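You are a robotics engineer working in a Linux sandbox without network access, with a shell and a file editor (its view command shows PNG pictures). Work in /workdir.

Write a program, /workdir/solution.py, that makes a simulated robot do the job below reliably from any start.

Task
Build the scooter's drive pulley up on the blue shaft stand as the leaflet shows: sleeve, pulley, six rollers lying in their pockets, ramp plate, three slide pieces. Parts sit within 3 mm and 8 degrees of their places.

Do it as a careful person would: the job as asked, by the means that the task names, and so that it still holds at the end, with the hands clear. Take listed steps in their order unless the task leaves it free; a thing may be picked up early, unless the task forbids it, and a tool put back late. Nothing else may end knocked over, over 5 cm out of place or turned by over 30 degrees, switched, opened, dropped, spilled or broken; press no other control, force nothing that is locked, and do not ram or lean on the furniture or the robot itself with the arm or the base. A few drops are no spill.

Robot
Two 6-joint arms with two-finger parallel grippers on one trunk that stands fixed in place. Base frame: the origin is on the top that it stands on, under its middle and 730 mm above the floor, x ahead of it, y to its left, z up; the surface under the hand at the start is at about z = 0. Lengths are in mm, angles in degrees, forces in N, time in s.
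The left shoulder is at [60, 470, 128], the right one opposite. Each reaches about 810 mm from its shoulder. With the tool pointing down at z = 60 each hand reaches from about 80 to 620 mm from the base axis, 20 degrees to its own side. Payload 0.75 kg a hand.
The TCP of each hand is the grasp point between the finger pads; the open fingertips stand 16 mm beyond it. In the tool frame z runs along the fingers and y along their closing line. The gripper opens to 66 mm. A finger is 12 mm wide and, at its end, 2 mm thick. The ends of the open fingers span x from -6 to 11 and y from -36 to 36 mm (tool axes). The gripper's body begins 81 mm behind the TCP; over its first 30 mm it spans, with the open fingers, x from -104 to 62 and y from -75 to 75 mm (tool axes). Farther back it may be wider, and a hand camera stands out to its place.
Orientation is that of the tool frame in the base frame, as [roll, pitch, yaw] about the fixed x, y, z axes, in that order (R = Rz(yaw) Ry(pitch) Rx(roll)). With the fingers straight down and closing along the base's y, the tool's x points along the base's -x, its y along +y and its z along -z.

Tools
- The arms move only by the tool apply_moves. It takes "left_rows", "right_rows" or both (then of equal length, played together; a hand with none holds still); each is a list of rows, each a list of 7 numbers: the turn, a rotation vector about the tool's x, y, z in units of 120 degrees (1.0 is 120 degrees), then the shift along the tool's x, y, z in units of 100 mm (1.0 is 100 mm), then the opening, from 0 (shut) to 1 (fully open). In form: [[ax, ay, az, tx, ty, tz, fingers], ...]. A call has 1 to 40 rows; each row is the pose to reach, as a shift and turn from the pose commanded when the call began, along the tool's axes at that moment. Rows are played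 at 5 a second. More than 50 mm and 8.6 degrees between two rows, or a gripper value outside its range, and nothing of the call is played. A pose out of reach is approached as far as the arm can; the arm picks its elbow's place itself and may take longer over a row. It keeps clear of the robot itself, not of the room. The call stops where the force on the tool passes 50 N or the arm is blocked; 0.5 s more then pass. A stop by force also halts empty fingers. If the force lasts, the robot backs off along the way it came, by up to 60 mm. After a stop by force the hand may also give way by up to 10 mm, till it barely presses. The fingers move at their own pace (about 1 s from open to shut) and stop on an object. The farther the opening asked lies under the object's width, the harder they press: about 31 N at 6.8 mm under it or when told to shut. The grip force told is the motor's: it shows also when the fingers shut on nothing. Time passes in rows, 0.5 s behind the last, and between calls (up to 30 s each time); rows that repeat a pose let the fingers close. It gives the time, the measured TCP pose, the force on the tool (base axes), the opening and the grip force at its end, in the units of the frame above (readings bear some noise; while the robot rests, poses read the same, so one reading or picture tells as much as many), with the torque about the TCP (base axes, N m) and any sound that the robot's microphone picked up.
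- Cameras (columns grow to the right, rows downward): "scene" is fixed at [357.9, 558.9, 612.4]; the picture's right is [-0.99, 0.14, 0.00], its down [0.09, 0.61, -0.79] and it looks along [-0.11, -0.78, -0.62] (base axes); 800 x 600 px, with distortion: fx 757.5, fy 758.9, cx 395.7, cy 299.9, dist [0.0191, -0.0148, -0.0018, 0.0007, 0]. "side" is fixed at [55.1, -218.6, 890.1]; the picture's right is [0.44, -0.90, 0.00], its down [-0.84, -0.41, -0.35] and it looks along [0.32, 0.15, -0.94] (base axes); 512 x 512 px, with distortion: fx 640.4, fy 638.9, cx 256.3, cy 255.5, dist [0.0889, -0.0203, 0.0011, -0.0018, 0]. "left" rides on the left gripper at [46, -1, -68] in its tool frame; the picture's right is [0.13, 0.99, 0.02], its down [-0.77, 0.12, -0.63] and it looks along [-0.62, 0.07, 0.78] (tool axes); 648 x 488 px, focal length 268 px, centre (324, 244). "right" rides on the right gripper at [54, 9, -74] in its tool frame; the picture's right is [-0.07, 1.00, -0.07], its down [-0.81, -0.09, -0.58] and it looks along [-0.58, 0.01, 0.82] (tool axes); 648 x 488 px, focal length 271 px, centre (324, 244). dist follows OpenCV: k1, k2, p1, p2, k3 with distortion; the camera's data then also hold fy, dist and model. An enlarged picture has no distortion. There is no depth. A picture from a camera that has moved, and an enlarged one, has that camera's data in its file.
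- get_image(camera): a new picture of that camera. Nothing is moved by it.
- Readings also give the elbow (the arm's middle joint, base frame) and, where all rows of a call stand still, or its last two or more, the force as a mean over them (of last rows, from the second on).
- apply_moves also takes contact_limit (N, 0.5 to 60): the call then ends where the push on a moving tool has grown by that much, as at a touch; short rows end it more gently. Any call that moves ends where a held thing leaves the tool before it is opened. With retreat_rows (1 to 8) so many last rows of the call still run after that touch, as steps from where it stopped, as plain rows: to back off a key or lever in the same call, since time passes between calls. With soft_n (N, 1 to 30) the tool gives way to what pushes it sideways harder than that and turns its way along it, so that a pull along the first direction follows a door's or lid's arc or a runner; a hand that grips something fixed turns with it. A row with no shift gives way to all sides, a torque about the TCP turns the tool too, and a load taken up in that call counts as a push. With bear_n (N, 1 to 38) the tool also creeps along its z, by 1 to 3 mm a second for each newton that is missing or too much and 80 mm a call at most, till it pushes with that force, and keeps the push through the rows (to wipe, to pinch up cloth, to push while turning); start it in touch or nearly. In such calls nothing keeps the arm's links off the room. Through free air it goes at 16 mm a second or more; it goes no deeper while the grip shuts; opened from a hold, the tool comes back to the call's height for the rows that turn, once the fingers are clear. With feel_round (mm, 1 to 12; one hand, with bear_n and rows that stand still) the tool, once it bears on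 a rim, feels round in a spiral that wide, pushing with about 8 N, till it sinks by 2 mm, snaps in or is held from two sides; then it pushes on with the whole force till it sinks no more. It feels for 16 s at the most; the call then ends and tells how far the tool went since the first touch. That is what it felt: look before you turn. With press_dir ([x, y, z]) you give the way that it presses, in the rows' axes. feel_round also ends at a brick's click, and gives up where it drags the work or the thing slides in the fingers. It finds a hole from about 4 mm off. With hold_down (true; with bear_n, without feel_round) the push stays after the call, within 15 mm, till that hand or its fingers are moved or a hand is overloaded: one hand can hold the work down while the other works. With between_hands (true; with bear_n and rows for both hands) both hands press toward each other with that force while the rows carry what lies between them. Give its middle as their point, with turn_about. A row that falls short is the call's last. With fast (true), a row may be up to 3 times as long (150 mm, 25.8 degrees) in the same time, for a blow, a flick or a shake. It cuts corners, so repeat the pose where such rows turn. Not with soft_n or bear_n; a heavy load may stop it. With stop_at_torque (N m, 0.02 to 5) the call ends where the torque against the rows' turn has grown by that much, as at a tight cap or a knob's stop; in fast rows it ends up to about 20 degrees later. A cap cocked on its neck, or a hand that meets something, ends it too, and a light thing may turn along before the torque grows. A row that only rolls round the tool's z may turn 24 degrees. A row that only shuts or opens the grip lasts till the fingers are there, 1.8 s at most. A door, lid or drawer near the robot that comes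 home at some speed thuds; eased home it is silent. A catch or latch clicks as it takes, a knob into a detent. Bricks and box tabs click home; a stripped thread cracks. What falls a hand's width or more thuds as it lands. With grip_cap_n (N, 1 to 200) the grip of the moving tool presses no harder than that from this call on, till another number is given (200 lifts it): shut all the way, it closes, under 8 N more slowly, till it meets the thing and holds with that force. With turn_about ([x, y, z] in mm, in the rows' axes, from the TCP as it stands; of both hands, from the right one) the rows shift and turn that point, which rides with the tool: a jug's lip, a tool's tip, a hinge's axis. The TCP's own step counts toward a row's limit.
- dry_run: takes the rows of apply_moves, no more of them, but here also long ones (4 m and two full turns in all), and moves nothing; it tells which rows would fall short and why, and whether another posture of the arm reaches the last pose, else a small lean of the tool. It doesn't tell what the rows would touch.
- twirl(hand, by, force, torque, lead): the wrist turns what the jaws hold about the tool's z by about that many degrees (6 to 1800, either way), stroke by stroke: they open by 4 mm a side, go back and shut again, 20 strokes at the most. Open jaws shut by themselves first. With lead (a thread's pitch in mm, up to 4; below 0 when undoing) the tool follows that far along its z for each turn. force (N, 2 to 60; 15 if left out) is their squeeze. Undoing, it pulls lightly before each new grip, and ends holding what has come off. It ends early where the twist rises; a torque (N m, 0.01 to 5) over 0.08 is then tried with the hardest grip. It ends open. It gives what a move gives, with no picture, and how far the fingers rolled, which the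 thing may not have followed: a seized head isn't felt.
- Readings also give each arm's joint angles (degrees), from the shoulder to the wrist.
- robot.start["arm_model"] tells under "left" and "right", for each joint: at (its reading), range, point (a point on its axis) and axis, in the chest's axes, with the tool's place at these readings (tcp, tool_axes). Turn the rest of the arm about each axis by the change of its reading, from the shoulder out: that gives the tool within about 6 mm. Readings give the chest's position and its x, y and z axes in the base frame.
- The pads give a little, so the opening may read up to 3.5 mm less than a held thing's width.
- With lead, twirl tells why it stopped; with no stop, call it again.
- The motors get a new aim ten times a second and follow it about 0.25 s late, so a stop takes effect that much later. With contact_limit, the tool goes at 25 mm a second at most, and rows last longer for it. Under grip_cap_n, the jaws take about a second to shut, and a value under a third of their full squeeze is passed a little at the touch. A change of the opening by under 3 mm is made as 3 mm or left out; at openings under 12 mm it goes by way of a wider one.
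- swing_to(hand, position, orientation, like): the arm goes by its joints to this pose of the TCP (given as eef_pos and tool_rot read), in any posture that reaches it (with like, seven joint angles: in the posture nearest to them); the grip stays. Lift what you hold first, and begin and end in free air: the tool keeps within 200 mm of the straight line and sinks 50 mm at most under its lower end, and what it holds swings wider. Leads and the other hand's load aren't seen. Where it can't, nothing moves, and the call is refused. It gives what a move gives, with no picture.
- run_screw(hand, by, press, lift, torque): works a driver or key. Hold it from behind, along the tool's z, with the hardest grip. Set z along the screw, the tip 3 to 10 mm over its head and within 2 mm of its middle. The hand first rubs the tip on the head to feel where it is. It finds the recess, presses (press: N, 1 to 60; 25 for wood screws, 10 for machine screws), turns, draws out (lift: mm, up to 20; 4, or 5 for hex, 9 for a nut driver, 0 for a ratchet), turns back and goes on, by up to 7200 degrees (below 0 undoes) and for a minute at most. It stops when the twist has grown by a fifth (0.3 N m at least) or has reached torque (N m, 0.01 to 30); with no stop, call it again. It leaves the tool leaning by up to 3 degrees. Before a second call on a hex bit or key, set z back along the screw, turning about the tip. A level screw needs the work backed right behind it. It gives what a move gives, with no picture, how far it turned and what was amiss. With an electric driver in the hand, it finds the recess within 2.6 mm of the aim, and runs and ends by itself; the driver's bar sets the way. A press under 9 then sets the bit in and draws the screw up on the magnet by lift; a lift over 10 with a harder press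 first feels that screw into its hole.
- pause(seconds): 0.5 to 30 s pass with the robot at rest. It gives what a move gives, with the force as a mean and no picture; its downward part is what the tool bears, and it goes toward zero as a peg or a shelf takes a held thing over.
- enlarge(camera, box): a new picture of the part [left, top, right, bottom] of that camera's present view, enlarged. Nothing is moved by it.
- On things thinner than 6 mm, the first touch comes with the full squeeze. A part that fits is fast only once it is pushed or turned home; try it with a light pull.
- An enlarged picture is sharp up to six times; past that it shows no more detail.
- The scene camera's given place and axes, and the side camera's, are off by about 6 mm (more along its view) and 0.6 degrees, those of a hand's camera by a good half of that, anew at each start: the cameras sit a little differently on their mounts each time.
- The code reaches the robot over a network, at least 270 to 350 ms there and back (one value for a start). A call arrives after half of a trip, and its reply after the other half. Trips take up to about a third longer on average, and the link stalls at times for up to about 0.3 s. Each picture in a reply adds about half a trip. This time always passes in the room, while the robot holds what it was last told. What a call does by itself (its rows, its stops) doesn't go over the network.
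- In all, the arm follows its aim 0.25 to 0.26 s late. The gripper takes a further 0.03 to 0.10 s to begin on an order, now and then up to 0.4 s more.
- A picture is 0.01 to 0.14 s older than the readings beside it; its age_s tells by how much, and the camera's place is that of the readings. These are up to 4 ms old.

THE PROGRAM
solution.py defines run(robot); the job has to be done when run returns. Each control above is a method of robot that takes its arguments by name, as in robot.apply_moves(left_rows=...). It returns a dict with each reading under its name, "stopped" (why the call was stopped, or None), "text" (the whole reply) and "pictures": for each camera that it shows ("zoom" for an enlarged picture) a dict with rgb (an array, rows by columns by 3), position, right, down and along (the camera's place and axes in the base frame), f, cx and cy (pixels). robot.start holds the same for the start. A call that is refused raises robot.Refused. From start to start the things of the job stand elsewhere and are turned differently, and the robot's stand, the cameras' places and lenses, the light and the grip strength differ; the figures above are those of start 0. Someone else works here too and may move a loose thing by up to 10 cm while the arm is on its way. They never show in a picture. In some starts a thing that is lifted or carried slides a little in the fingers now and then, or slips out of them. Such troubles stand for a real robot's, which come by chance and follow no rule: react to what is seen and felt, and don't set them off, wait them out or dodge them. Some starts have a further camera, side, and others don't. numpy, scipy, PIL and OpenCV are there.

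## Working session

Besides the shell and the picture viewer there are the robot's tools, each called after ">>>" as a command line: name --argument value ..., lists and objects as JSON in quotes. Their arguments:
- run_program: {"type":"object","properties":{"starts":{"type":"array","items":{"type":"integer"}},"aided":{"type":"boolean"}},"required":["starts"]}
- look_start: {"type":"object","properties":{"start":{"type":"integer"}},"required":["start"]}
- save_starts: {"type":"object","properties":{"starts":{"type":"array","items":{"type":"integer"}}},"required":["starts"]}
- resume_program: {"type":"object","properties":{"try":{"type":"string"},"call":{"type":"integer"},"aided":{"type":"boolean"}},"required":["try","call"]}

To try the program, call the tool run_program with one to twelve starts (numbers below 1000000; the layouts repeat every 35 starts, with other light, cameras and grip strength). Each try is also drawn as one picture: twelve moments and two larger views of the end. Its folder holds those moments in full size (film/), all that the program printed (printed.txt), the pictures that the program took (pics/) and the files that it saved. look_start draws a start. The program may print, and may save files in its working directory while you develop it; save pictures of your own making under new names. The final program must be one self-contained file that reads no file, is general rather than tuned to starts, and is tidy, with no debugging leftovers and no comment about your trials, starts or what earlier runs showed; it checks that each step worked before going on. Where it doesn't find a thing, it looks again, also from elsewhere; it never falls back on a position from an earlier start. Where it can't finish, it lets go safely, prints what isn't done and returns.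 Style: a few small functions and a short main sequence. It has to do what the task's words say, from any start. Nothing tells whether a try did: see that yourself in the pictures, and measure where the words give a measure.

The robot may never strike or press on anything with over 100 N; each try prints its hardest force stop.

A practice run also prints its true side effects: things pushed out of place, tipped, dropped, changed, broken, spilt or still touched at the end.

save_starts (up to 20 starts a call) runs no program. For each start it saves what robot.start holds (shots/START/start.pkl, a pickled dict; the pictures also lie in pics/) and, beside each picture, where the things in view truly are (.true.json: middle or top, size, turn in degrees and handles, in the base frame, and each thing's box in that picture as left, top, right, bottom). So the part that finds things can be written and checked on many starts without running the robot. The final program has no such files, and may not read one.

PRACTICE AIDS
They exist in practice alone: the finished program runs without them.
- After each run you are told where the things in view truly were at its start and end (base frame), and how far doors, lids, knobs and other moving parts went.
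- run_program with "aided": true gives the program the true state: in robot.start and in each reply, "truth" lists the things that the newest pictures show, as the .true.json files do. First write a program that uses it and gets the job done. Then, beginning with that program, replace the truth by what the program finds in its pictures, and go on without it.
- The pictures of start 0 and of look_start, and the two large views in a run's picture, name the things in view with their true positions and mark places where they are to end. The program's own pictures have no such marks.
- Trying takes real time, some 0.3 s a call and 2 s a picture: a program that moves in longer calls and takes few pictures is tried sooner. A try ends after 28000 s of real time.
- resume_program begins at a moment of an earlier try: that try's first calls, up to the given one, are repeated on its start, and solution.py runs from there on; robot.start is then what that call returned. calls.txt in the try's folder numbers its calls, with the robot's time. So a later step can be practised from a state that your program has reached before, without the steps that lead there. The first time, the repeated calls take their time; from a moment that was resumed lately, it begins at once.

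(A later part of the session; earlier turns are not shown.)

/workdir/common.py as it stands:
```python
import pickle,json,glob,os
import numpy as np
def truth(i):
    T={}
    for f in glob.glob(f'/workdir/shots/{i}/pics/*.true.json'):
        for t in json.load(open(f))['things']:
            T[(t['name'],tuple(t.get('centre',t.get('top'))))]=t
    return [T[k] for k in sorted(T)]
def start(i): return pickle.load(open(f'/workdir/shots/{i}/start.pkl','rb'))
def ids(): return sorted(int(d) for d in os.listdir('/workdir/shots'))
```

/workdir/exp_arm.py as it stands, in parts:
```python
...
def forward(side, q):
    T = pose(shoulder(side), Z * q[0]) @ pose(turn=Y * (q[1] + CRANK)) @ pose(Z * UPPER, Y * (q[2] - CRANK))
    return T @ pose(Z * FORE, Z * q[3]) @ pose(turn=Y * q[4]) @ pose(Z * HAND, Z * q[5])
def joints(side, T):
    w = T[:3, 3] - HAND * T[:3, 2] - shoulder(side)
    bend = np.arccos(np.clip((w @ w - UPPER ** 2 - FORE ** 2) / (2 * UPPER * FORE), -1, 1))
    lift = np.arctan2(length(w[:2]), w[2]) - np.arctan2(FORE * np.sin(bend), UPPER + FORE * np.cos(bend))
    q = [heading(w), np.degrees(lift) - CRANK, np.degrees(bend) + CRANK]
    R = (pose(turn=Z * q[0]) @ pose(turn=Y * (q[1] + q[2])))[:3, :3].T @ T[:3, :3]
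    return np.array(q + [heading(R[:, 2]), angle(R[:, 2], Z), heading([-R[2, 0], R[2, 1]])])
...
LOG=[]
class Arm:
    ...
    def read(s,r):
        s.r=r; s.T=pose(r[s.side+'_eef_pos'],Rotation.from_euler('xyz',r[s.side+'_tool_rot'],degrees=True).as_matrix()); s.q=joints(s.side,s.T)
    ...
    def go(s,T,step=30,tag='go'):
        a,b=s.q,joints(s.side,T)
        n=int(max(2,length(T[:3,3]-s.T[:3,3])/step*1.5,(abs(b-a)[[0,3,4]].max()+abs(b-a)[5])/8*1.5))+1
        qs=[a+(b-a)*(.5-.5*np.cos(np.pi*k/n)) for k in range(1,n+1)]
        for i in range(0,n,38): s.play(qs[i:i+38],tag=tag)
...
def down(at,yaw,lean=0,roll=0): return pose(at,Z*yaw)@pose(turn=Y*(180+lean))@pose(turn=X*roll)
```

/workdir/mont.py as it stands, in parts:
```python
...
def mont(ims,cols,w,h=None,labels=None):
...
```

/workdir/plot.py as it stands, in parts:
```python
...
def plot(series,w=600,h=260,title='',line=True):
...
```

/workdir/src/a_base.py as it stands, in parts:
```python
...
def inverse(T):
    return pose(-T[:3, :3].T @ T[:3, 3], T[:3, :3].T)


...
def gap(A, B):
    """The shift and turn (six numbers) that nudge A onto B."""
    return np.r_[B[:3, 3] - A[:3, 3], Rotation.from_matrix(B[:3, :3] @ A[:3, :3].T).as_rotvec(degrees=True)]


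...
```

>>> run_program --starts '[9,15,50]' --aided true

```text
start 9: the program ran to its end; ended at 346 s after 166 calls; force stops 0; side effects: none; picture: runs/006_start9/film.png
truly, at the start (base frame, mm): blue shaft stand middle [226.0, 17.0, 32.0], turned 104.0 degrees; steel sleeve middle [373.0, 110.0, 18.0], turned -159.0 degrees; drive pulley middle [249.0, 194.0, 22.0], turned -116.0 degrees; gold ramp plate middle [360.0, -142.0, 6.0], turned 173.0 degrees; red roller middle [264.0, -63.0, 10.0], turned -10.0 degrees; red roller middle [260.0, -130.0, 10.0], turned 180.0 degrees; red roller middle [260.0, -180.0, 10.0], turned 180.0 degrees; red roller middle [201.0, -80.0, 10.0], turned 180.0 degrees; red roller middle [200.0, -130.0, 10.0], turned 180.0 degrees; red roller middle [200.0, -179.0, 10.0], turned -176.0 degrees; black slide piece middle [393.0, 0.0, 11.0], turned 82.0 degrees; black slide piece middle [462.0, 207.0, 3.0], turned -19.0 degrees; black slide piece middle [430.0, 2.0, 11.0], turned 147.0 degrees; pulley parts board middle [302.0, 29.0, 2.0], turned -91.0 degrees; pulley leaflet middle [585.0, 26.0, 124.0], turned -91.0 degrees
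truly, at the end (base frame, mm): blue shaft stand middle [226.0, 17.0, 32.0], turned 104.0 degrees; steel sleeve middle [373.0, 110.0, 18.0], turned -159.0 degrees; drive pulley middle [249.0, 194.0, 22.0], turned -116.0 degrees; gold ramp plate middle [360.0, -142.0, 6.0], turned 173.0 degrees; red roller middle [264.0, -63.0, 10.0], turned -10.0 degrees; red roller middle [260.0, -130.0, 10.0], turned 180.0 degrees; red roller middle [260.0, -180.0, 10.0], turned 180.0 degrees; red roller middle [201.0, -80.0, 10.0], turned 180.0 degrees; red roller middle [200.0, -130.0, 10.0], turned 180.0 degrees; red roller middle [200.0, -179.0, 10.0], turned -176.0 degrees; black slide piece middle [393.0, 0.0, 11.0], turned 82.0 degrees; black slide piece middle [462.0, 207.0, 3.0], turned -19.0 degrees; black slide piece middle [430.0, 2.0, 11.0], turned 147.0 degrees; pulley parts board middle [302.0, 29.0, 2.0], turned -91.0 degrees; red checked napkin middle [136.0, -652.0, 16.0], its own corners [[-9.0, -660.0, 9.0], [116.0, -732.0, -7.0], [262.0, -716.0, -8.0], [205.0, -536.0, -8.0]], 27% lying open
 0.2  0.2 -0.2]
left [-1.3 -0.3 -1.9] [ 1.3 -1.  -0. ] [-1.  -0.1 -0. ] [-0.4  0.7  0.4]
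left [-0.3  0.8 -2.1] [-0.7 -0.2 -0.2] [-0.5 -0.9  0.8] [1.4 0.4 0.8] [ 0.  -0.2  0.2]
left [ 0.3 -0.   0.6] [0.2 0.1 0.6] [-0.5  0.5  0.4] [-0.   0.2  0.4]
left [ 0.1  0.3 -0.3] [ 0.1  0.3 -0.3] [ 0.1  0.3 -0.3] [-0.1  0.8 -0.3] [0.  0.1 0.1]
left [-0.8  0.4  2. ] [-0.1 -0.4  1. ] [ 0.2 -1.1  1.1] [-0.4  0.   0.1]
left [-0.2  0.9 -1. ] [-1.2 -1.8  0.1] [ 0.4 -0.8  0.3] [ 0.1 -0.4  0.3] [-0.2  0.1  0.1]
left [1.6 0.2 3.5] [0.8 0.2 0.4] [-0.8  0.6 -0.2] [0.2 0.5 0.3]
left [-0.2  0.5 -1.4] [-0.2  0.5 -1.3] [ 0.   0.6 -1.2] [-0.5 -0.  -1.1] [-0.1  0.2 -0.3]
left [ 1.3 -0.5 -0.3] [ 0.9 -0.6 -0.4] [-0.3  0.4 -0.9] [ 0.2 -0.1 -0.1]
left [-1.   0.8 -0.6] [-0.2  1.  -0. ] [ 0.7 -0.4 -0.2] [ 0.9 -1.8 -0.4] [-0.2 -0.3 -0.3]
left [-0.3 -0.7 -0.1] [ 0.4  0.2 -0.4] [-0.3  0.8  0.3] [0.1 0.2 0.4]
left [-0.   0.6 -0.8] [ 0.4  0.3 -0.8] [ 0.4  0.3 -0.8] [0.8 0.2 0.5] [ 0.  -0.4 -0.1]
left [-1.5 -0.5 -0. ] [ 0.  -0.2 -0. ] [0.5 0.1 1.7] [ 0.3  0.2 -0.2]
left [ 0.8 -0.1  2.1] [ 0.2 -0.7  1. ] [-0.5 -0.6 -0.3] [1.  0.3 0.9] [-0.2 -0.3 -0.3]
left [-0.1  0.   0.8] [-0.3  0.5 -0.2] [ 0.  -0.5 -1.1] [-0.5 -0.1 -0.2]
right [-0.8 -1.8 -0.3] [-0.2 -1.3  2.8] [-1.2  1.5  4.1] [-1.2 -0.9  0.1] [0.2 0.5 0. ]
right [-0.3  1.   1.9] [ 0.1 -0.4  0.8] [ 0.1 -1.6  0.8] [ 0.1  0.  -0.3]
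right [ 1.7 -0.5  3.4] [-0.3 -1.   1.3] [-0.9 -1.2  0.4] [0.2 1.4 0.6] [ 0.4  0.  -0.2]
right [0.4 0.7 2.2] [-0.1  0.5 -0. ] [0.9 0.8 0.1] [-0.1 -0.2 -0.2]
right [-0.3  2.3  3.8] [-0.3  1.2 -0.3] [-0.5 -0.5 -1.2] [ 1.1 -0.9 -0.7] [-0.4 -0.5  0.1]
right [0.7 0.9 0.9] [ 0.4 -0.4 -0.3] [ 0.3 -0.4  1.1] [ 0.3  0.1 -0.3]
right [ 0.5  0.6 -1.5] [-0.3  1.   2. ] [-0.3  0.5  1.8] [-0.3  0.1  0.9] [ 0.   0.3 -0.2]
right [ 0.1 -1.1 -2.2] [ 0.4 -0.   0.6] [0.2 0.7 0.5] [0.1 0.  0. ]
right [ 0.6  0.6 -1.5] [ 0.6  0.5 -1.5] [ 0.4  0.8 -1.4] [-0.   0.7 -0.5] [0.1 0.2 0.1]
right [ 0.7 -0.7  0.1] [ 0.6 -0.6  0.1] [-0.1 -0.7 -0.6] [-0.3 -0.2  0.3]
right [ 1.4 -1.3 -3. ] [ 0.2 -0.2 -3.1] [0.4 0.3 0.2] [0.3 0.3 0.2] [-0.2 -0.1  0.2]
right [-0.1 -1.   1.5] [-0.4 -0.   0.4] [-0.3  0.1 -0.1] [ 0.1  0.2 -0.1]
right [ 0.1  0.5 -1.3] [0.6 0.6 0.2] [-0.6  1.8 -0.7] [-0.2  1.  -1. ] [ 0.  -0.1 -0.2]
right [ 0.8 -0.4 -0.3] [0.7 0.  1.5] [-0.2 -0.6  1.9] [ 0.1 -0.2 -0.3]
right [-1.2  0.3 -2. ] [ 0.8 -0.5  0.5] [-0.2  0.1  1.3] [0.2 0.7 0.1] [-0.2  0.   0.4]
right [-0.3 -0.7  1.6] [-0.3 -0.1  1.5] [-0.2 -0.3  1. ] [ 0.2 -0.1  0.1]
224.37534618377686

start 15: the program ran to its end; ended at 364 s after 169 calls; force stops 0; side effects: none; picture: runs/006_start15/film.png
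truly, at the start (base frame, mm): blue shaft stand middle [278.0, -2.0, 31.0], turned -171.0 degrees; steel sleeve middle [380.0, 115.0, 18.0], turned -25.0 degrees; drive pulley middle [267.0, 163.0, 22.0], turned -124.0 degrees; gold ramp plate middle [402.0, -150.0, 7.0], turned 153.0 degrees; red roller middle [389.0, -14.0, 11.0], turned 122.0 degrees; red roller middle [295.0, -93.0, 11.0], turned 3.0 degrees; red roller middle [300.0, -175.0, 11.0], turned -8.0 degrees; red roller middle [239.0, -96.0, 11.0], turned 3.0 degrees; red roller middle [241.0, -143.0, 11.0], turned 3.0 degrees; red roller middle [244.0, -190.0, 11.0], turned -48.0 degrees; black slide piece middle [315.0, -127.0, 12.0], turned -95.0 degrees; black slide piece middle [369.0, 178.0, 12.0], turned -147.0 degrees; black slide piece middle [403.0, 75.0, 12.0], turned 150.0 degrees; pulley parts board middle [327.0, 12.0, 3.0], turned -87.0 degrees; pulley leaflet middle [599.0, -20.0, 126.0], turned -85.0 degrees
truly, at the end (base frame, mm): blue shaft stand middle [278.0, -2.0, 31.0], turned -171.0 degrees; steel sleeve middle [380.0, 115.0, 18.0], turned -25.0 degrees; drive pulley middle [267.0, 163.0, 22.0], turned -124.0 degrees; gold ramp plate middle [402.0, -150.0, 7.0], turned 153.0 degrees; red roller middle [389.0, -14.0, 11.0], turned 122.0 degrees; red roller middle [295.0, -93.0, 11.0], turned 3.0 degrees; red roller middle [300.0, -175.0, 11.0], turned -8.0 degrees; red roller middle [239.0, -96.0, 11.0], turned 3.0 degrees; red roller middle [241.0, -143.0, 11.0], turned 3.0 degrees; red roller middle [244.0, -190.0, 11.0], turned -48.0 degrees; black slide piece middle [315.0, -127.0, 12.0], turned -95.0 degrees; black slide piece middle [369.0, 178.0, 12.0], turned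 -147.0 degrees; black slide piece middle [403.0, 75.0, 12.0], turned 150.0 degrees; pulley parts board middle [327.0, 12.0, 3.0], turned -87.0 degrees; red checked napkin middle [180.0, -682.0, 18.0], its own corners [[35.0, -694.0, 11.0], [163.0, -762.0, -5.0], [308.0, -741.0, -6.0], [244.0, -563.0, -6.0]], 27% lying open
ft [ 1.6 -1.6  0.7] [ 1.4  0.6 -1. ] [ 0.   2.1 -2. ] [0.5 0.1 0.2]
left [-0.6  1.1 -1.5] [-0.7  1.2 -0.7] [-0.4  0.2  2.2] [-0.7  1.4 -4.8] [0.5 0.3 0. ]
left [-0.1  0.1  1.4] [-0.3  0.8 -1.2] [ 0.1  0.8 -1.4] [ 0.1 -0.   0.1]
left [ 0.7 -1.3  4.9] [ 0.9 -1.5  3.9] [ 0.3 -0.6  0.2] [ 0.1 -0.3 -2. ] [0.1 0.1 0.2]
left [ 0.6 -1.2  0.6] [ 1.  -0.  -1.4] [-0.2  0.5 -1.5] [0.  0.2 0.1]
left [-1.3  0.5 -0.4] [-0.7 -2.   0.2] [-0.4 -0.2  0.1] [-0.4 -0.2  0.1] [ 0.  -0.1 -0.3]
left [-1.1 -0.8 -1.6] [ 0.1 -0.3 -0.9] [ 0.8 -0.9 -1.6] [ 0.2 -0.3  0. ]
left [-1.   1.4  0.4] [ 0.5  0.6 -0.2] [ 0.9 -0.9  1.3] [ 0.5 -1.1  1.2] [-0.6 -0.   0.2]
left [ 0.7 -0.8 -0.9] [ 0.2 -1.  -0.6] [ 0.1 -1.  -0.2] [ 0.2 -0.1 -0.4]
left [-1.6  1.6 -1.9] [-0.2 -0.9  2.5] [ 1.  -1.   1.2] [-0.4  2.1 -2. ] [ 0.6  0.4 -0.2]
left [-0.2  0.1 -0.6] [ 0.2 -0.7 -0.8] [-0.4  0.1  0.3] [-0.1 -0.  -0.2]
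left [-0.9  0.7 -0.9] [-0.1 -0.5 -0.8] [-0.7  0.2 -0.2] [-0.1 -0.1  0.6] [ 0.1 -0.2 -0.1]
left [ 1.  -0.7 -0.8] [ 0.1 -0.5 -0.8] [-0.1 -0.4 -0.8] [ 0.  -0.1  0. ]
left [1.4 0.4 1.2] [1.2 0.  1.1] [ 0.1  0.  -0.3] [ 0.1  0.  -0.3] [-0.1  0.2  0. ]
left [-0.3 -0.1 -0.4] [-0.6  0.2  0.1] [0.3 0.1 0.5] [-0.2 -0.1 -0. ]
right [-1.5 -1.4  0.4] [-0.3 -1.4  0.1] [-1.5  0.2  2.2] [-0.8  0.2  2.1] [0.7 0.4 0.1]
right [1.6 2.  3.7] [-0.6  0.8 -0.1] [-1.3 -0.5 -0.6] [-0.2  0.   0.3]
right [-0.8  0.5  1.3] [-0.2  0.6  3.4] [ 0.4 -0.5  2.6] [ 1.  -0.3  2.6] [ 0.2 -0.1  0.1]
right [-0.5 -0.8  2.1] [0.3 0.6 1.2] [0.3 0.6 1.2] [ 0.5 -0.4 -0.1]
right [ 1.2  0.8 -0.9] [ 1.   3.1 -0.6] [ 0.4  1.8 -2. ] [ 0.1 -1.1 -0.8] [-0.4 -0.1 -0. ]
right [0.1 0.1 2.8] [-0.3  0.4 -1. ] [-0.1  0.8 -0.9] [0.1 0.1 0.1]
right [-0.1 -1.3 -4.3] [-1.  -0.9 -2.6] [-0.2 -0.6 -1.3] [ 0.1  0.  -0.4] [-0.   0.1 -0.1]
right [0.9 1.1 0.3] [-0.9 -0.6 -0.8] [ 0.3  0.6 -1. ] [ 0.  -0.1 -0.1]
right [-1.1 -0.2 -0. ] [ 1.  -1.1 -0.8] [ 0.5 -0.7 -0.7] [ 0.5 -0.7 -0.7] [-0.2  0.1 -0.3]
right [ 0.7 -0.9 -2. ] [-0.   1.5 -1.2] [-1.   2.4 -0.6] [ 0.3 -0.1  0.4]
right [1.8 1.  0.3] [ 0.8 -0.   0.2] [-1.1 -1.3  0.4] [0.3 0.5 0.4] [ 0.3  0.  -0.2]
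right [ 0.4 -0.4 -0.8] [ 0.4 -0.4 -0.8] [-0.1  0.6  0.1] [-0.2 -0.1  0. ]
right [ 0.1  1.  -0.8] [-2.   0.4 -0.7] [-1.1  0.9 -0.6] [-0.6  0.4 -0.6] [-0.1 -0.   0.4]
right [0.2 1.6 1.6] [-0.  -0.2  1.7] [-0.7  0.5  1.7] [-0.2 -0.2  0.2]
right [-1.4 -0.4 -1.4] [ 0.8 -1.2  0.8] [ 2.4 -0.2  1.3] [-0.2 -0.1  0.4] [-0.   0.  -0.2]
right [ 1.2  0.6 -1. ] [ 0.1  0.2 -0.9] [ 0.1  0.2 -1. ] [-0.   0.2 -0.1]
234.93663120269775

start 50: the program crashed; ended at 345 s after 165 calls; force stops 0; side effects: none; picture: runs/006_start50/film.png
truly, at the start (base frame, mm): blue shaft stand middle [278.0, -3.0, 31.0], turned -171.0 degrees; steel sleeve middle [380.0, 115.0, 18.0], turned -25.0 degrees; drive pulley middle [267.0, 163.0, 22.0], turned -124.0 degrees; gold ramp plate middle [402.0, -150.0, 7.0], turned 153.0 degrees; red roller middle [389.0, -14.0, 11.0], turned 122.0 degrees; red roller middle [295.0, -93.0, 11.0], turned 3.0 degrees; red roller middle [300.0, -175.0, 11.0], turned -8.0 degrees; red roller middle [239.0, -96.0, 11.0], turned 3.0 degrees; red roller middle [241.0, -143.0, 11.0], turned 3.0 degrees; red roller middle [244.0, -190.0, 11.0], turned -48.0 degrees; black slide piece middle [315.0, -127.0, 12.0], turned -95.0 degrees; black slide piece middle [369.0, 178.0, 12.0], turned -147.0 degrees; black slide piece middle [403.0, 75.0, 12.0], turned 150.0 degrees; pulley parts board middle [327.0, 12.0, 3.0], turned -87.0 degrees; pulley leaflet middle [599.0, -20.0, 126.0], turned -85.0 degrees
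truly, at the end (base frame, mm): blue shaft stand middle [278.0, -3.0, 31.0], turned -171.0 degrees; steel sleeve middle [380.0, 115.0, 18.0], turned -25.0 degrees; drive pulley middle [267.0, 163.0, 22.0], turned -124.0 degrees; gold ramp plate middle [402.0, -150.0, 7.0], turned 153.0 degrees; red roller middle [389.0, -14.0, 11.0], turned 122.0 degrees; red roller middle [295.0, -93.0, 11.0], turned 3.0 degrees; red roller middle [300.0, -175.0, 11.0], turned -8.0 degrees; red roller middle [239.0, -96.0, 11.0], turned 3.0 degrees; red roller middle [241.0, -143.0, 11.0], turned 3.0 degrees; red roller middle [244.0, -190.0, 11.0], turned -48.0 degrees; black slide piece middle [315.0, -127.0, 12.0], turned -95.0 degrees; black slide piece middle [369.0, 178.0, 12.0], turned -147.0 degrees; black slide piece middle [403.0, 75.0, 12.0], turned 150.0 degrees; pulley parts board middle [327.0, 12.0, 3.0], turned -87.0 degrees; pulley leaflet middle [599.0, -20.0, 126.0], turned -85.0 degrees
.   0.   0.1]
left [-0.5  0.3 -0.5] [-0.9  1.2  0.2] [ 0.5 -0.1  0.2] [ 0.4 -0.4 -0.1] [-0.  -0.1 -0. ]
left [ 0.1 -0.3  0.2] [ 0.1 -0.3  0.2] [-0.2 -0.2 -0.6] [ 0.1  0.  -0.2]
left [ 0.7  0.8 -0.2] [0.4 0.2 0.6] [ 0.1 -0.2  1.4] [ 0.1 -0.2  1.4] [-0.1 -0.1 -0.1]
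left [-1.  -1.1 -0.4] [ 0.5  0.1 -0.2] [-0.1  0.6  0.7] [ 0.1 -0.1 -0.1]
right [-1.5 -2.4 -0.4] [-1.  -1.1  2.3] [ 0.2 -0.3  4.5] [-1.1  2.1  4.9] [1.3 0.3 0.1]
right [ 0.   0.6 -1.2] [ 0.1  1.1 -0.7] [-0.1  0.7 -0.1] [-0.  -0.1  0.4]
right [-0.6 -0.1  1. ] [ 0.6 -0.   1.8] [0.7 0.2 1.7] [-0.9 -0.9 -2. ] [-0.1  0.6 -0.2]
right [-0.6  0.2  0.2] [ 0.5 -1.2  0.5] [ 0.2 -1.   0.5] [-0.1 -0.3  0.1]
right [ 0.4  1.3 -0.4] [ 0.2  0.3 -0.2] [ 0.3  0.5 -0.1] [0.3 0.6 0.9] [ 0.1  0.  -0. ]
right [-0.3 -1.7 -1.4] [0.4 1.3 2.8] [-0.8 -1.2 -2.2] [-0.1  0.2  0.2]
right [-0.1  0.6  0. ] [-0.2 -0.8  0.2] [ 0.  -0.1  0.4] [0.1 0.1 0.7] [ 0.2 -0.2  0.1]
right [-0.4 -0.7 -2.5] [-0.5  0.3 -0.8] [-0.4  0.3 -0.1] [-0.1 -0.2 -0. ]
right [-1.1 -1.2  0.1] [ 1.   0.1 -0. ] [ 0.2 -0.8  0.2] [-0.3  0.4  0.1] [ 0.2  0.1 -0.2]
right [ 0.5  1.1 -2.6] [ 0.3 -1.6 -1.6] [2.5 0.3 0.1] [ 0.  -0.3 -0.1]
right [-1.3  0.6  1.4] [ 0.3 -1.   1.7] [-0.  -0.   1.5] [0.3 0.4 1.4] [ 0.2 -0.5 -0. ]
right [ 0.8 -0.  -2. ] [1.1 0.2 0.4] [0.1 0.6 0.3] [ 0.   0.  -0.1]
right [-1.7 -0.3 -1. ] [ 0.6  0.5 -1.4] [1.  1.  2.3] [-0.3 -0.4 -0.1] [-0.1 -0.   0.2]
right [-0.5  0.9 -0.8] [-0.2  0.4 -0.8] [-0.2  0.4 -0.8] [ 0.  -0.  -0.1]
right [ 0.2 -0.2 -2. ] [-0.4 -0.3 -1.1] [-0.2 -0.1 -0.4] [0.  0.2 0.4] [-0.   0.   0.1]
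Traceback (most recent call last):
  File "solution.py", line 133, in run
    A.go(T); A.settle(T,2 if k%2 else 3); A.pic(); k+=1
    ~~~~^^^
  File "solution.py", line 105, in go
    for i in range(0,n,38): s.play(qs[i:i+38],tag=tag)
                            ~~~~~~^^^^^^^^^^^^^^^^^^^^
  File "solution.py", line 95, in play
    s.read(s.robot.apply_moves(**{s.side+'_rows':rows+rows[-1:]*hold})); s.cmd=T
           ~~~~~~~~~~~~~~~~~~~^^^^^^^^^^^^^^^^^^^^^^^^^^^^^^^^^^^^^^^^
Refused: row 5 steps farther than a row can; nothing moved
```

```bash
cd /workdir; cat > /tmp/a.py <<'E'
import sys; sys.path.insert(0,'/workdir')
from common import *; from plot import *; from mont import mont
ims=[]
Ls=[[l for l in pickle.load(open(f'runs/006_start{s}/log.pkl','rb')) if l['tag']!='pic'] for s in (9,15)]
for j in range(6):
    S=[]
    for L in Ls:
        for side in('left','right'):
            M=[l for l in L if l['side']==side and l['tag']=='settle']
            S.append(([l['aim'][j]-l['q0'][j] for l in M],[l['q'][j]-l['q0'][j] for l in M]))
    ims.append(plot(S,title='q%d moved vs aim-q0'%j,line=False,h=300))
for j in range(6):
    S=[]
    for L in Ls:
        for side in('left','right'):
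            M=[l for l in L if l['side']==side and l['tag']=='go']
            S.append(([np.cbrt(l['q'][j]-l['q0'][j]) for l in M],[l['q'][j]-l['aim'][j] for l in M]))
    ims.append(plot(S,title='q%d lag vs cbrt(move)'%j,line=False,h=300))
cv2.imwrite('v/a.png',mont(ims,3,600,300))
E
python3 /tmp/a.py
```

```text
(no output)
```

View /workdir/v/a.png

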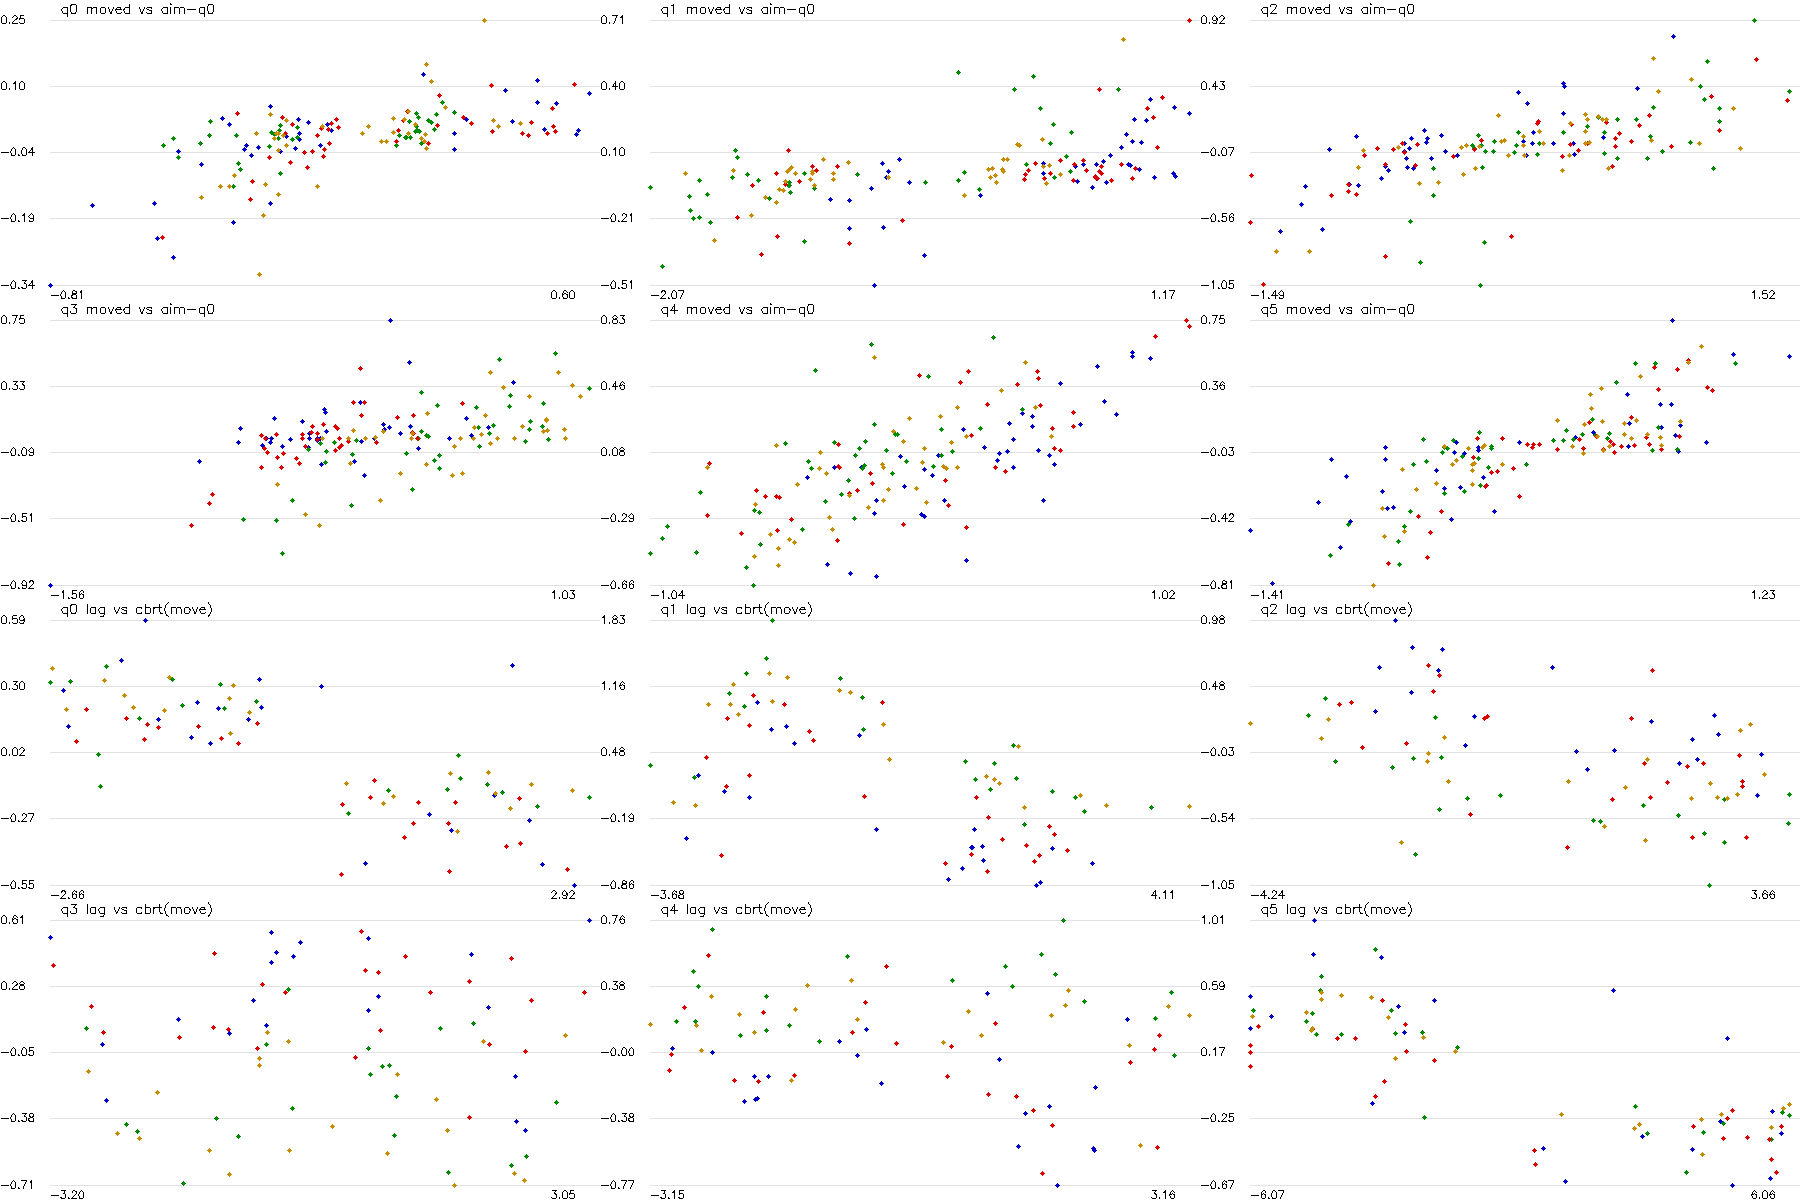

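```bash
cd /workdir; cat > /tmp/a.py <<'E'
import sys; sys.path.insert(0,'/workdir')
from common import *
np.set_printoptions(precision=2,suppress=True,linewidth=200,sign=' ',floatmode='fixed')
L=[l for l in pickle.load(open(f'runs/006_start15/log.pkl','rb')) if l['side']=='left']
for l in L[:42]:
    if l['tag']=='go': q0=l['want']; print()
    if l['tag']=='pic': print('cam in tool',l['T'][:3,:3].T@(l['pic']['position']-l['T'][:3,3])); continue
    print('want',(l['want']-q0)[:5],'aim',(l['aim']-q0)[:5],'got',(l['q']-q0)[:5])
E
python3 /tmp/a.py
```

```text
want [ 0.00  0.00  0.00  0.00  0.00] aim [-0.28  0.45  0.55  0.27 -0.30] got [-0.08  0.06 -0.13  0.70  0.26]
want [-0.08  0.06 -0.13  0.20  0.14] aim [-0.28  0.45  0.55 -0.10 -0.34] got [-0.04  0.12  0.01  0.29  0.09]
want [-0.04  0.12  0.01  0.11 -0.01] aim [-0.28  0.45  0.55 -0.25 -0.46] got [-0.10  0.12 -0.02  0.22 -0.07]
want [-0.10  0.00 -0.02  0.25  0.02] aim [-0.28 -0.95  0.55 -0.25  0.07] got [-0.16  0.13  0.06  0.10  0.41]
cam in tool [ 52.16   2.20 -73.69]

want [ 0.00  0.00  0.00  0.00  0.00] aim [-0.23 -1.04  0.64 -0.21 -0.40] got [-0.16 -0.28  0.58  0.04 -0.15]
want [ 0.00  0.00  0.00 -0.00 -0.00] aim [ 0.28  0.41 -0.90 -0.44 -0.22] got [-0.16 -0.32  0.35  0.06 -0.47]
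want [ 0.00  0.00  0.00 -0.00 -0.00] aim [ 0.39  0.63 -1.14 -0.48  0.10] got [-0.06 -0.06 -0.24  0.09 -0.24]
cam in tool [ 52.05   1.93 -73.44]

want [ 0.00  0.00  0.00  0.00  0.00] aim [ 0.43  0.65 -0.98 -0.54  0.27] got [-0.05  0.19 -0.62 -0.16  0.28]

want [ 0.00  0.00  0.00  0.00  0.00] aim [ 0.47 -0.84  0.23 -0.24 -0.30] got [-0.04  0.15 -0.53  0.11  0.20]
want [-0.04  0.00  0.00  0.10 -0.00] aim [ 0.47 -0.95  0.60 -0.24 -0.44] got [-0.03  0.18 -0.43  0.11  0.07]
want [-0.03  0.00  0.00  0.08 -0.00] aim [ 0.47 -1.08  0.90 -0.24 -0.49] got [-0.02  0.13  0.20  0.14 -0.29]
want [-0.02  0.00  0.00  0.05 -0.00] aim [ 0.47 -1.17 -0.54 -0.38  0.07] got [-0.02 -0.15 -0.64  0.05  0.18]
cam in tool [ 52.22   1.91 -73.62]

want [ 0.00  0.00  0.00  0.00  0.00] aim [-0.11  0.52 -0.09 -0.31 -0.27] got [ 0.01  0.18 -0.05 -0.01  0.02]
want [ 0.01  0.00 -0.05 -0.03  0.06] aim [-0.11 -1.06 -0.09 -0.31  0.00] got [-0.03  0.28 -0.74  0.06  0.53]
want [-0.03  0.00  0.00  0.08  0.00] aim [-0.11 -1.26  0.77 -0.31 -0.29] got [-0.02  0.08 -0.42 -0.06  0.26]
cam in tool [ 52.34   1.81 -73.80]

want [ 0.00  0.00  0.00  0.00  0.00] aim [-0.09  0.37 -0.05 -0.32 -0.44] got [ 0.04  0.39 -0.56  0.03 -0.33]

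want [ 0.00  0.00  0.00  0.00  0.00] aim [-0.13  0.10  1.09 -0.33 -0.38] got [ 0.02  0.14  0.70 -0.08 -0.33]
want [ 0.02  0.00  0.00 -0.05 -0.00] aim [-0.13 -1.32  0.34 -0.33 -0.15] got [-0.03  0.08  0.61  0.01 -0.15]
want [-0.03  0.08  0.00  0.07 -0.01] aim [-0.13 -1.32 -0.08 -0.27 -0.05] got [-0.02 -0.29  0.56  0.04 -0.37]
want [-0.02  0.00  0.00  0.04  0.00] aim [-0.13  0.01 -0.48 -0.27  0.21] got [-0.02 -0.31  0.18  0.07 -0.05]
cam in tool [ 52.14   1.72 -73.51]

want [ 0.00  0.00  0.00  0.00  0.00] aim [-0.14 -1.38  0.59 -0.41  0.24] got [-0.06 -0.40  0.82  0.13 -0.45]
want [-0.06  0.00  0.00  0.16  0.00] aim [-0.14  0.22 -0.60 -0.41  0.56] got [-0.08 -0.02 -0.23 -0.05  0.34]
want [-0.08 -0.02  0.00  0.22 -0.00] aim [-0.14  0.22  0.02 -0.10 -0.22] got [-0.07  0.03 -0.33  0.18  0.17]
cam in tool [ 52.17   2.00 -73.70]

want [ 0.00  0.00  0.00  0.00  0.00] aim [ 0.47  0.22  0.22 -0.51 -0.34] got [ 0.18  0.05 -0.16 -0.22 -0.11]
want [ 0.00  0.05  0.00 -0.00 -0.00] aim [-0.10  0.22  0.34 -0.29  0.32] got [ 0.08  0.02 -0.00  0.22  0.43]
want [ 0.08  0.02 -0.00 -0.21 -0.00] aim [-0.10  0.22  0.34 -0.56 -0.26] got [ 0.10  0.04 -0.05 -0.14  0.06]
want [ 0.10  0.04 -0.05 -0.26  0.05] aim [-0.10  0.22  0.34 -0.66 -0.26] got [ 0.10  0.04 -0.05 -0.14  0.05]
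cam in tool [ 52.20   1.92 -73.39]

want [ 0.00  0.00  0.00  0.00  0.00] aim [ 0.35 -1.09  0.34 -0.49 -0.30] got [-0.03 -0.26  0.08 -0.31 -0.31]

want [ 0.00  0.00  0.00  0.00  0.00] aim [ 0.38 -0.89  0.25 -0.25 -0.05] got [ 0.09 -0.28  0.13  0.19 -0.19]
want [ 0.09  0.00  0.13 -0.30 -0.13] aim [ 0.38  0.19  0.25 -0.69 -0.11] got [ 0.11 -0.24  0.30 -0.36 -0.26]
want [ 0.11  0.00  0.00 -0.32  0.07] aim [ 0.38  0.36 -0.44 -0.69  0.18] got [ 0.14 -0.25  0.14 -0.41  0.24]
cam in tool [ 52.21   1.89 -73.28]

want [ 0.00  0.00  0.00  0.00  0.00] aim [-0.15  0.54 -0.53 -0.45 -0.01] got [ 0.01  0.04 -0.20 -0.24  0.08]

want [ 0.00  0.00  0.00  0.00  0.00] aim [-0.15  0.52 -0.37 -0.28 -0.09] got [-0.02  0.25 -0.37  0.14 -0.15]
want [-0.02  0.00  0.00  0.05 -0.00] aim [-0.15 -0.70  0.17 -0.30  0.02] got [-0.09  0.28 -0.54  0.04  0.39]
```

```bash
cd /workdir; cat > /tmp/a.py <<'E'
import sys; sys.path.insert(0,'/workdir')
exec(open('src/a_base.py').read()+open('exp_arm.py').read())
np.set_printoptions(precision=2,suppress=True,linewidth=200,sign=' ',floatmode='fixed')
def jac(s,q): 
    T=forward(s,q); return np.array([gap(T,forward(s,q+d*.01))*100 for d in np.eye(6)])*np.r_[[57.3/1000]*3,1,1,1]
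def reg(E,Tq):
    A=np.c_[E,np.ones(len(E))]; c=np.linalg.lstsq(A,Tq,rcond=None)[0]; print(np.c_[c.T,(Tq-A@c).std(0),Tq.min(0),Tq.max(0)])
L=pickle.load(open('runs/004_start0/log.pkl','rb'))
reg(np.array([joints('left',l['cmd'])-joints('left',l['T']) for l in L]),np.array([-jac('left',joints('left',l['T']))@np.r_[l['r']['left_force'],l['r']['left_ft_torque']] for l in L]))
for s in (9,15):
  for side in('left','right')[:1+(s==9)]:
    L=[l for l in pickle.load(open(f'runs/006_start{s}/log.pkl','rb')) if l['side']==side and l['tag']!='pic']
    E=np.array([l['aim']-l['q'] for l in L]);Tq=np.array([-jac(side,l['q'])@np.r_[l['F'],l['M']] for l in L])
    k=np.array([l['tag']=='settle' for l in L])[1:]
    print(s,side); reg(np.diff(E,axis=0)[k],np.diff(Tq,axis=0)[k]); 
    if side=='left':reg(E[1:][k],Tq[1:][k])
E
python3 /tmp/a.py
```

```text
[[ 0.44  0.11  0.06  0.98  0.10  0.22  0.06  0.23 -0.65  0.69]
 [ 0.59  0.34  1.81  0.93  1.63 -0.58  0.25  0.30 -1.68  1.21]
 [ 0.39 -0.98  3.26 -1.17  3.92 -0.53  0.36  0.47 -2.66  2.77]
 [ 0.25  0.05  0.03  0.49  0.06  0.10  0.01  0.10 -0.31  0.27]
 [-0.01 -1.06  1.82 -1.53  2.57 -0.14  0.17  0.30 -1.81  1.91]
 [ 0.01  0.02  0.02  0.29  0.03  0.16  0.01  0.02 -0.09  0.09]]
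9 left
[[ 0.20  0.00  0.14  0.75  0.06 -0.09 -0.02  0.30 -0.83  0.61]
 [ 0.14  0.46  1.18  0.71  1.07  0.09  0.01  0.28 -1.06  0.99]
 [ 0.59 -0.93  2.48  1.36  3.70  0.17  0.03  0.50 -2.79  3.46]
 [ 0.18 -0.03 -0.04  0.63  0.20  0.05  0.00  0.14 -0.31  0.36]
 [ 0.43 -0.89  1.27  0.87  2.21  0.01  0.01  0.32 -2.23  2.59]
 [ 0.05 -0.01 -0.03  0.17  0.03  0.15 -0.01  0.04 -0.17  0.15]]
[[ 0.46 -0.07 -0.10  0.45 -0.04 -0.06  0.02  0.18 -0.52  0.47]
 [ 0.21  0.53  1.05  0.05  0.46  0.06  0.07  0.23 -1.02  0.78]
 [ 0.40 -0.49  2.44  0.44  2.58  0.14  0.41  0.47 -2.07  1.99]
 [ 0.18 -0.06 -0.14  0.32 -0.04  0.09  0.04  0.10 -0.30  0.26]
 [ 0.30 -0.69  1.26  0.38  1.62  0.10  0.29  0.29 -1.44  1.40]
 [ 0.01 -0.01 -0.02  0.11  0.01  0.12  0.02  0.03 -0.09  0.11]]
9 right
[[ 1.10 -0.03 -0.07  0.02 -0.16  0.19 -0.01  0.30 -0.74  0.52]
 [-0.27  0.35  1.70  0.20  1.74 -0.20  0.01  0.40 -1.68  2.21]
 [-1.21 -1.13  2.73  0.15  3.66 -0.41 -0.05  0.52 -3.69  3.95]
 [ 0.18 -0.05 -0.09  0.20 -0.06  0.07 -0.00  0.11 -0.24  0.27]
 [-0.99 -1.20  1.31 -0.05  2.26 -0.13 -0.02  0.43 -2.99  3.19]
 [-0.09 -0.00  0.01  0.04  0.02  0.11 -0.00  0.03 -0.11  0.08]]
15 left
[[-0.22  0.10  0.10  1.20 -0.02 -0.09  0.02  0.32 -0.60  0.85]
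 [ 1.35  0.47  1.46 -1.00  0.88 -1.04  0.04  0.43 -2.57  1.42]
 [ 1.94 -0.77  2.69 -0.85  2.05 -1.28  0.00  0.70 -4.49  2.81]
 [ 0.11  0.05  0.08  0.46  0.14  0.11 -0.00  0.16 -0.41  0.35]
 [ 0.95 -0.92  1.48 -0.34  1.36 -0.68  0.02  0.44 -3.53  2.28]
 [-0.07  0.00  0.01  0.11  0.02  0.12 -0.00  0.04 -0.12  0.10]]
[[ 0.55  0.08  0.13  0.80 -0.24 -0.10  0.14  0.20 -0.68  0.59]
 [ 0.63  0.57  0.90 -0.53  0.22 -0.34 -0.32  0.27 -1.53  0.82]
 [ 0.87 -0.20  1.73 -0.48  1.05 -0.03 -0.47  0.52 -2.42  1.86]
 [ 0.17  0.04  0.05  0.14 -0.08  0.28 -0.04  0.10 -0.39  0.40]
 [ 0.65 -0.48  0.91  0.14  0.62  0.02 -0.12  0.36 -1.72  1.55]
 [-0.02 -0.00  0.01 -0.00  0.00  0.15 -0.03  0.03 -0.09  0.07]]
```

```bash
cd /workdir; cat src/a_base.py exp_arm.py > solution.py; cat >> solution.py <<'E'
def raw(A,aims,tag):
    rows=[]
    for aim in aims:
        T=forward(A.side,aim); d=gap(np.eye(4),inverse(A.cmd)@T); rows.append([*(d[3:]/120).tolist(),*(d[:3]/100).tolist(),A.open])
    A.read(A.robot.apply_moves(**{A.side+'_rows':rows})); A.cmd=T
    LOG.append(dict(tag=tag,q=A.q,aim=aim.copy(),T=A.T,F=A.r[A.side+'_force'],qr=A.r[A.side+'_joint angles']))
def run(robot):
    A=Arm(robot,'left')
    A.go(down([300,20,105],180)); a=joints('left',A.cmd)
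    for j in range(5):
        st=[.15,.3,.3,.2,.12][j]
        for d in [1]*6+[-1]*12+[1]*6:
            a[j]+=d*st; raw(A,[a],'ramp%d'%j)
    for j in (1,2):
      for n in (1,1,1,1,6,6,6,6):
        d=(.5 if a[j]<A.q[j] else -.5)+A.q[j]-a[j]
        raw(A,[a+np.eye(6)[j]*d*(k+1)/n for k in range(n)],'step%d'%j); a[j]+=d
        raw(A,[a],'step%d'%j)
    rng=np.random.default_rng(0); a0=a.copy()
    for k in range(24):
        a=a0+rng.normal(0,.4,6)
        b=np.array([.6,1.3,-1.3,.6,.3,.7])
        raw(A,[a+b*f for f in [1,1,-.85,-.85,.7,.7,-.6,-.6,.5,.5,-.4,-.4,.3,.3,-.2,-.2,0]],'dither')
    pickle.dump(LOG,open('log.pkl','wb'))
E
```

```text
(no output)
```

>>> run_program --starts '[15]' --aided true

```text
start 15: the program ran to its end; ended at 281 s after 177 calls; force stops 0; side effects: none; picture: runs/007_start15/film.png
truly, at the start (base frame, mm): blue shaft stand middle [278.0, -2.0, 31.0], turned -171.0 degrees; steel sleeve middle [380.0, 115.0, 18.0], turned -25.0 degrees; drive pulley middle [267.0, 163.0, 22.0], turned -124.0 degrees; gold ramp plate middle [402.0, -150.0, 7.0], turned 153.0 degrees; red roller middle [389.0, -14.0, 11.0], turned 122.0 degrees; red roller middle [295.0, -93.0, 11.0], turned 3.0 degrees; red roller middle [300.0, -175.0, 11.0], turned -8.0 degrees; red roller middle [239.0, -96.0, 11.0], turned 3.0 degrees; red roller middle [241.0, -143.0, 11.0], turned 3.0 degrees; red roller middle [244.0, -190.0, 11.0], turned -48.0 degrees; black slide piece middle [315.0, -127.0, 12.0], turned -95.0 degrees; black slide piece middle [369.0, 178.0, 12.0], turned -147.0 degrees; black slide piece middle [403.0, 75.0, 12.0], turned 150.0 degrees; pulley parts board middle [327.0, 12.0, 3.0], turned -87.0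 degrees; pulley leaflet middle [599.0, -20.0, 126.0], turned -85.0 degrees
truly, at the end (base frame, mm): blue shaft stand middle [278.0, -2.0, 31.0], turned -171.0 degrees; steel sleeve middle [380.0, 115.0, 18.0], turned -25.0 degrees; drive pulley middle [267.0, 163.0, 22.0], turned -124.0 degrees; gold ramp plate middle [402.0, -150.0, 7.0], turned 153.0 degrees; red roller middle [389.0, -14.0, 11.0], turned 122.0 degrees; red roller middle [295.0, -93.0, 11.0], turned 3.0 degrees; red roller middle [300.0, -175.0, 11.0], turned -8.0 degrees; red roller middle [239.0, -96.0, 11.0], turned 3.0 degrees; red roller middle [241.0, -143.0, 11.0], turned 3.0 degrees; red roller middle [244.0, -190.0, 11.0], turned -48.0 degrees; black slide piece middle [315.0, -127.0, 12.0], turned -95.0 degrees; black slide piece middle [369.0, 178.0, 12.0], turned -147.0 degrees; black slide piece middle [403.0, 75.0, 12.0], turned 150.0 degrees; pulley parts board middle [327.0, 12.0, 3.0], turned -87.0 degrees; pulley leaflet middle [599.0, -20.0, 126.0], turned -85.0 degrees
```

```bash
cd /workdir; cat > /tmp/a.py <<'E'
import sys; sys.path.insert(0,'/workdir')
from common import *; from plot import *; from mont import mont
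L=pickle.load(open(sorted(glob.glob('runs/*_start15/log.pkl'))[-1],'rb'))
ims=[]
for tag in ['ramp0','ramp1','ramp2','ramp3','ramp4','step1','step2']:
    M=[l for l in L if l['tag']==tag]; j=int(tag[-1]); q=np.array([l['q'] for l in M]);a=np.array([l['aim'] for l in M])
    ims.append(plot([q[:,k]-q[0,k] for k in range(6)]+[a[:,j]-q[0,j]],title=tag,h=300))
M=[l for l in L if l['tag']=='dither'];q=np.array([l['q'] for l in M]);a=np.array([l['aim'] for l in M])
ims.append(plot(list((q-a).T),title='dither',h=300));print((q-a).std(0))
exec(open('src/a_base.py').read()+open('exp_arm.py').read())
e=np.array([gap(forward('left',l['aim']),l['T'])[:3] for l in M]);ims.append(plot(list((e-e.mean(0)).T),title='dither xyz',h=300));print(e.std(0))
cv2.imwrite('v/a.png',mont(ims,3,600,300))
E
python3 /tmp/a.py
```

```text
[0.09996783 0.14150724 0.21172141 0.0952204  0.19305985 0.15682806]
[1.0062714  0.55497117 1.5599399 ]
```

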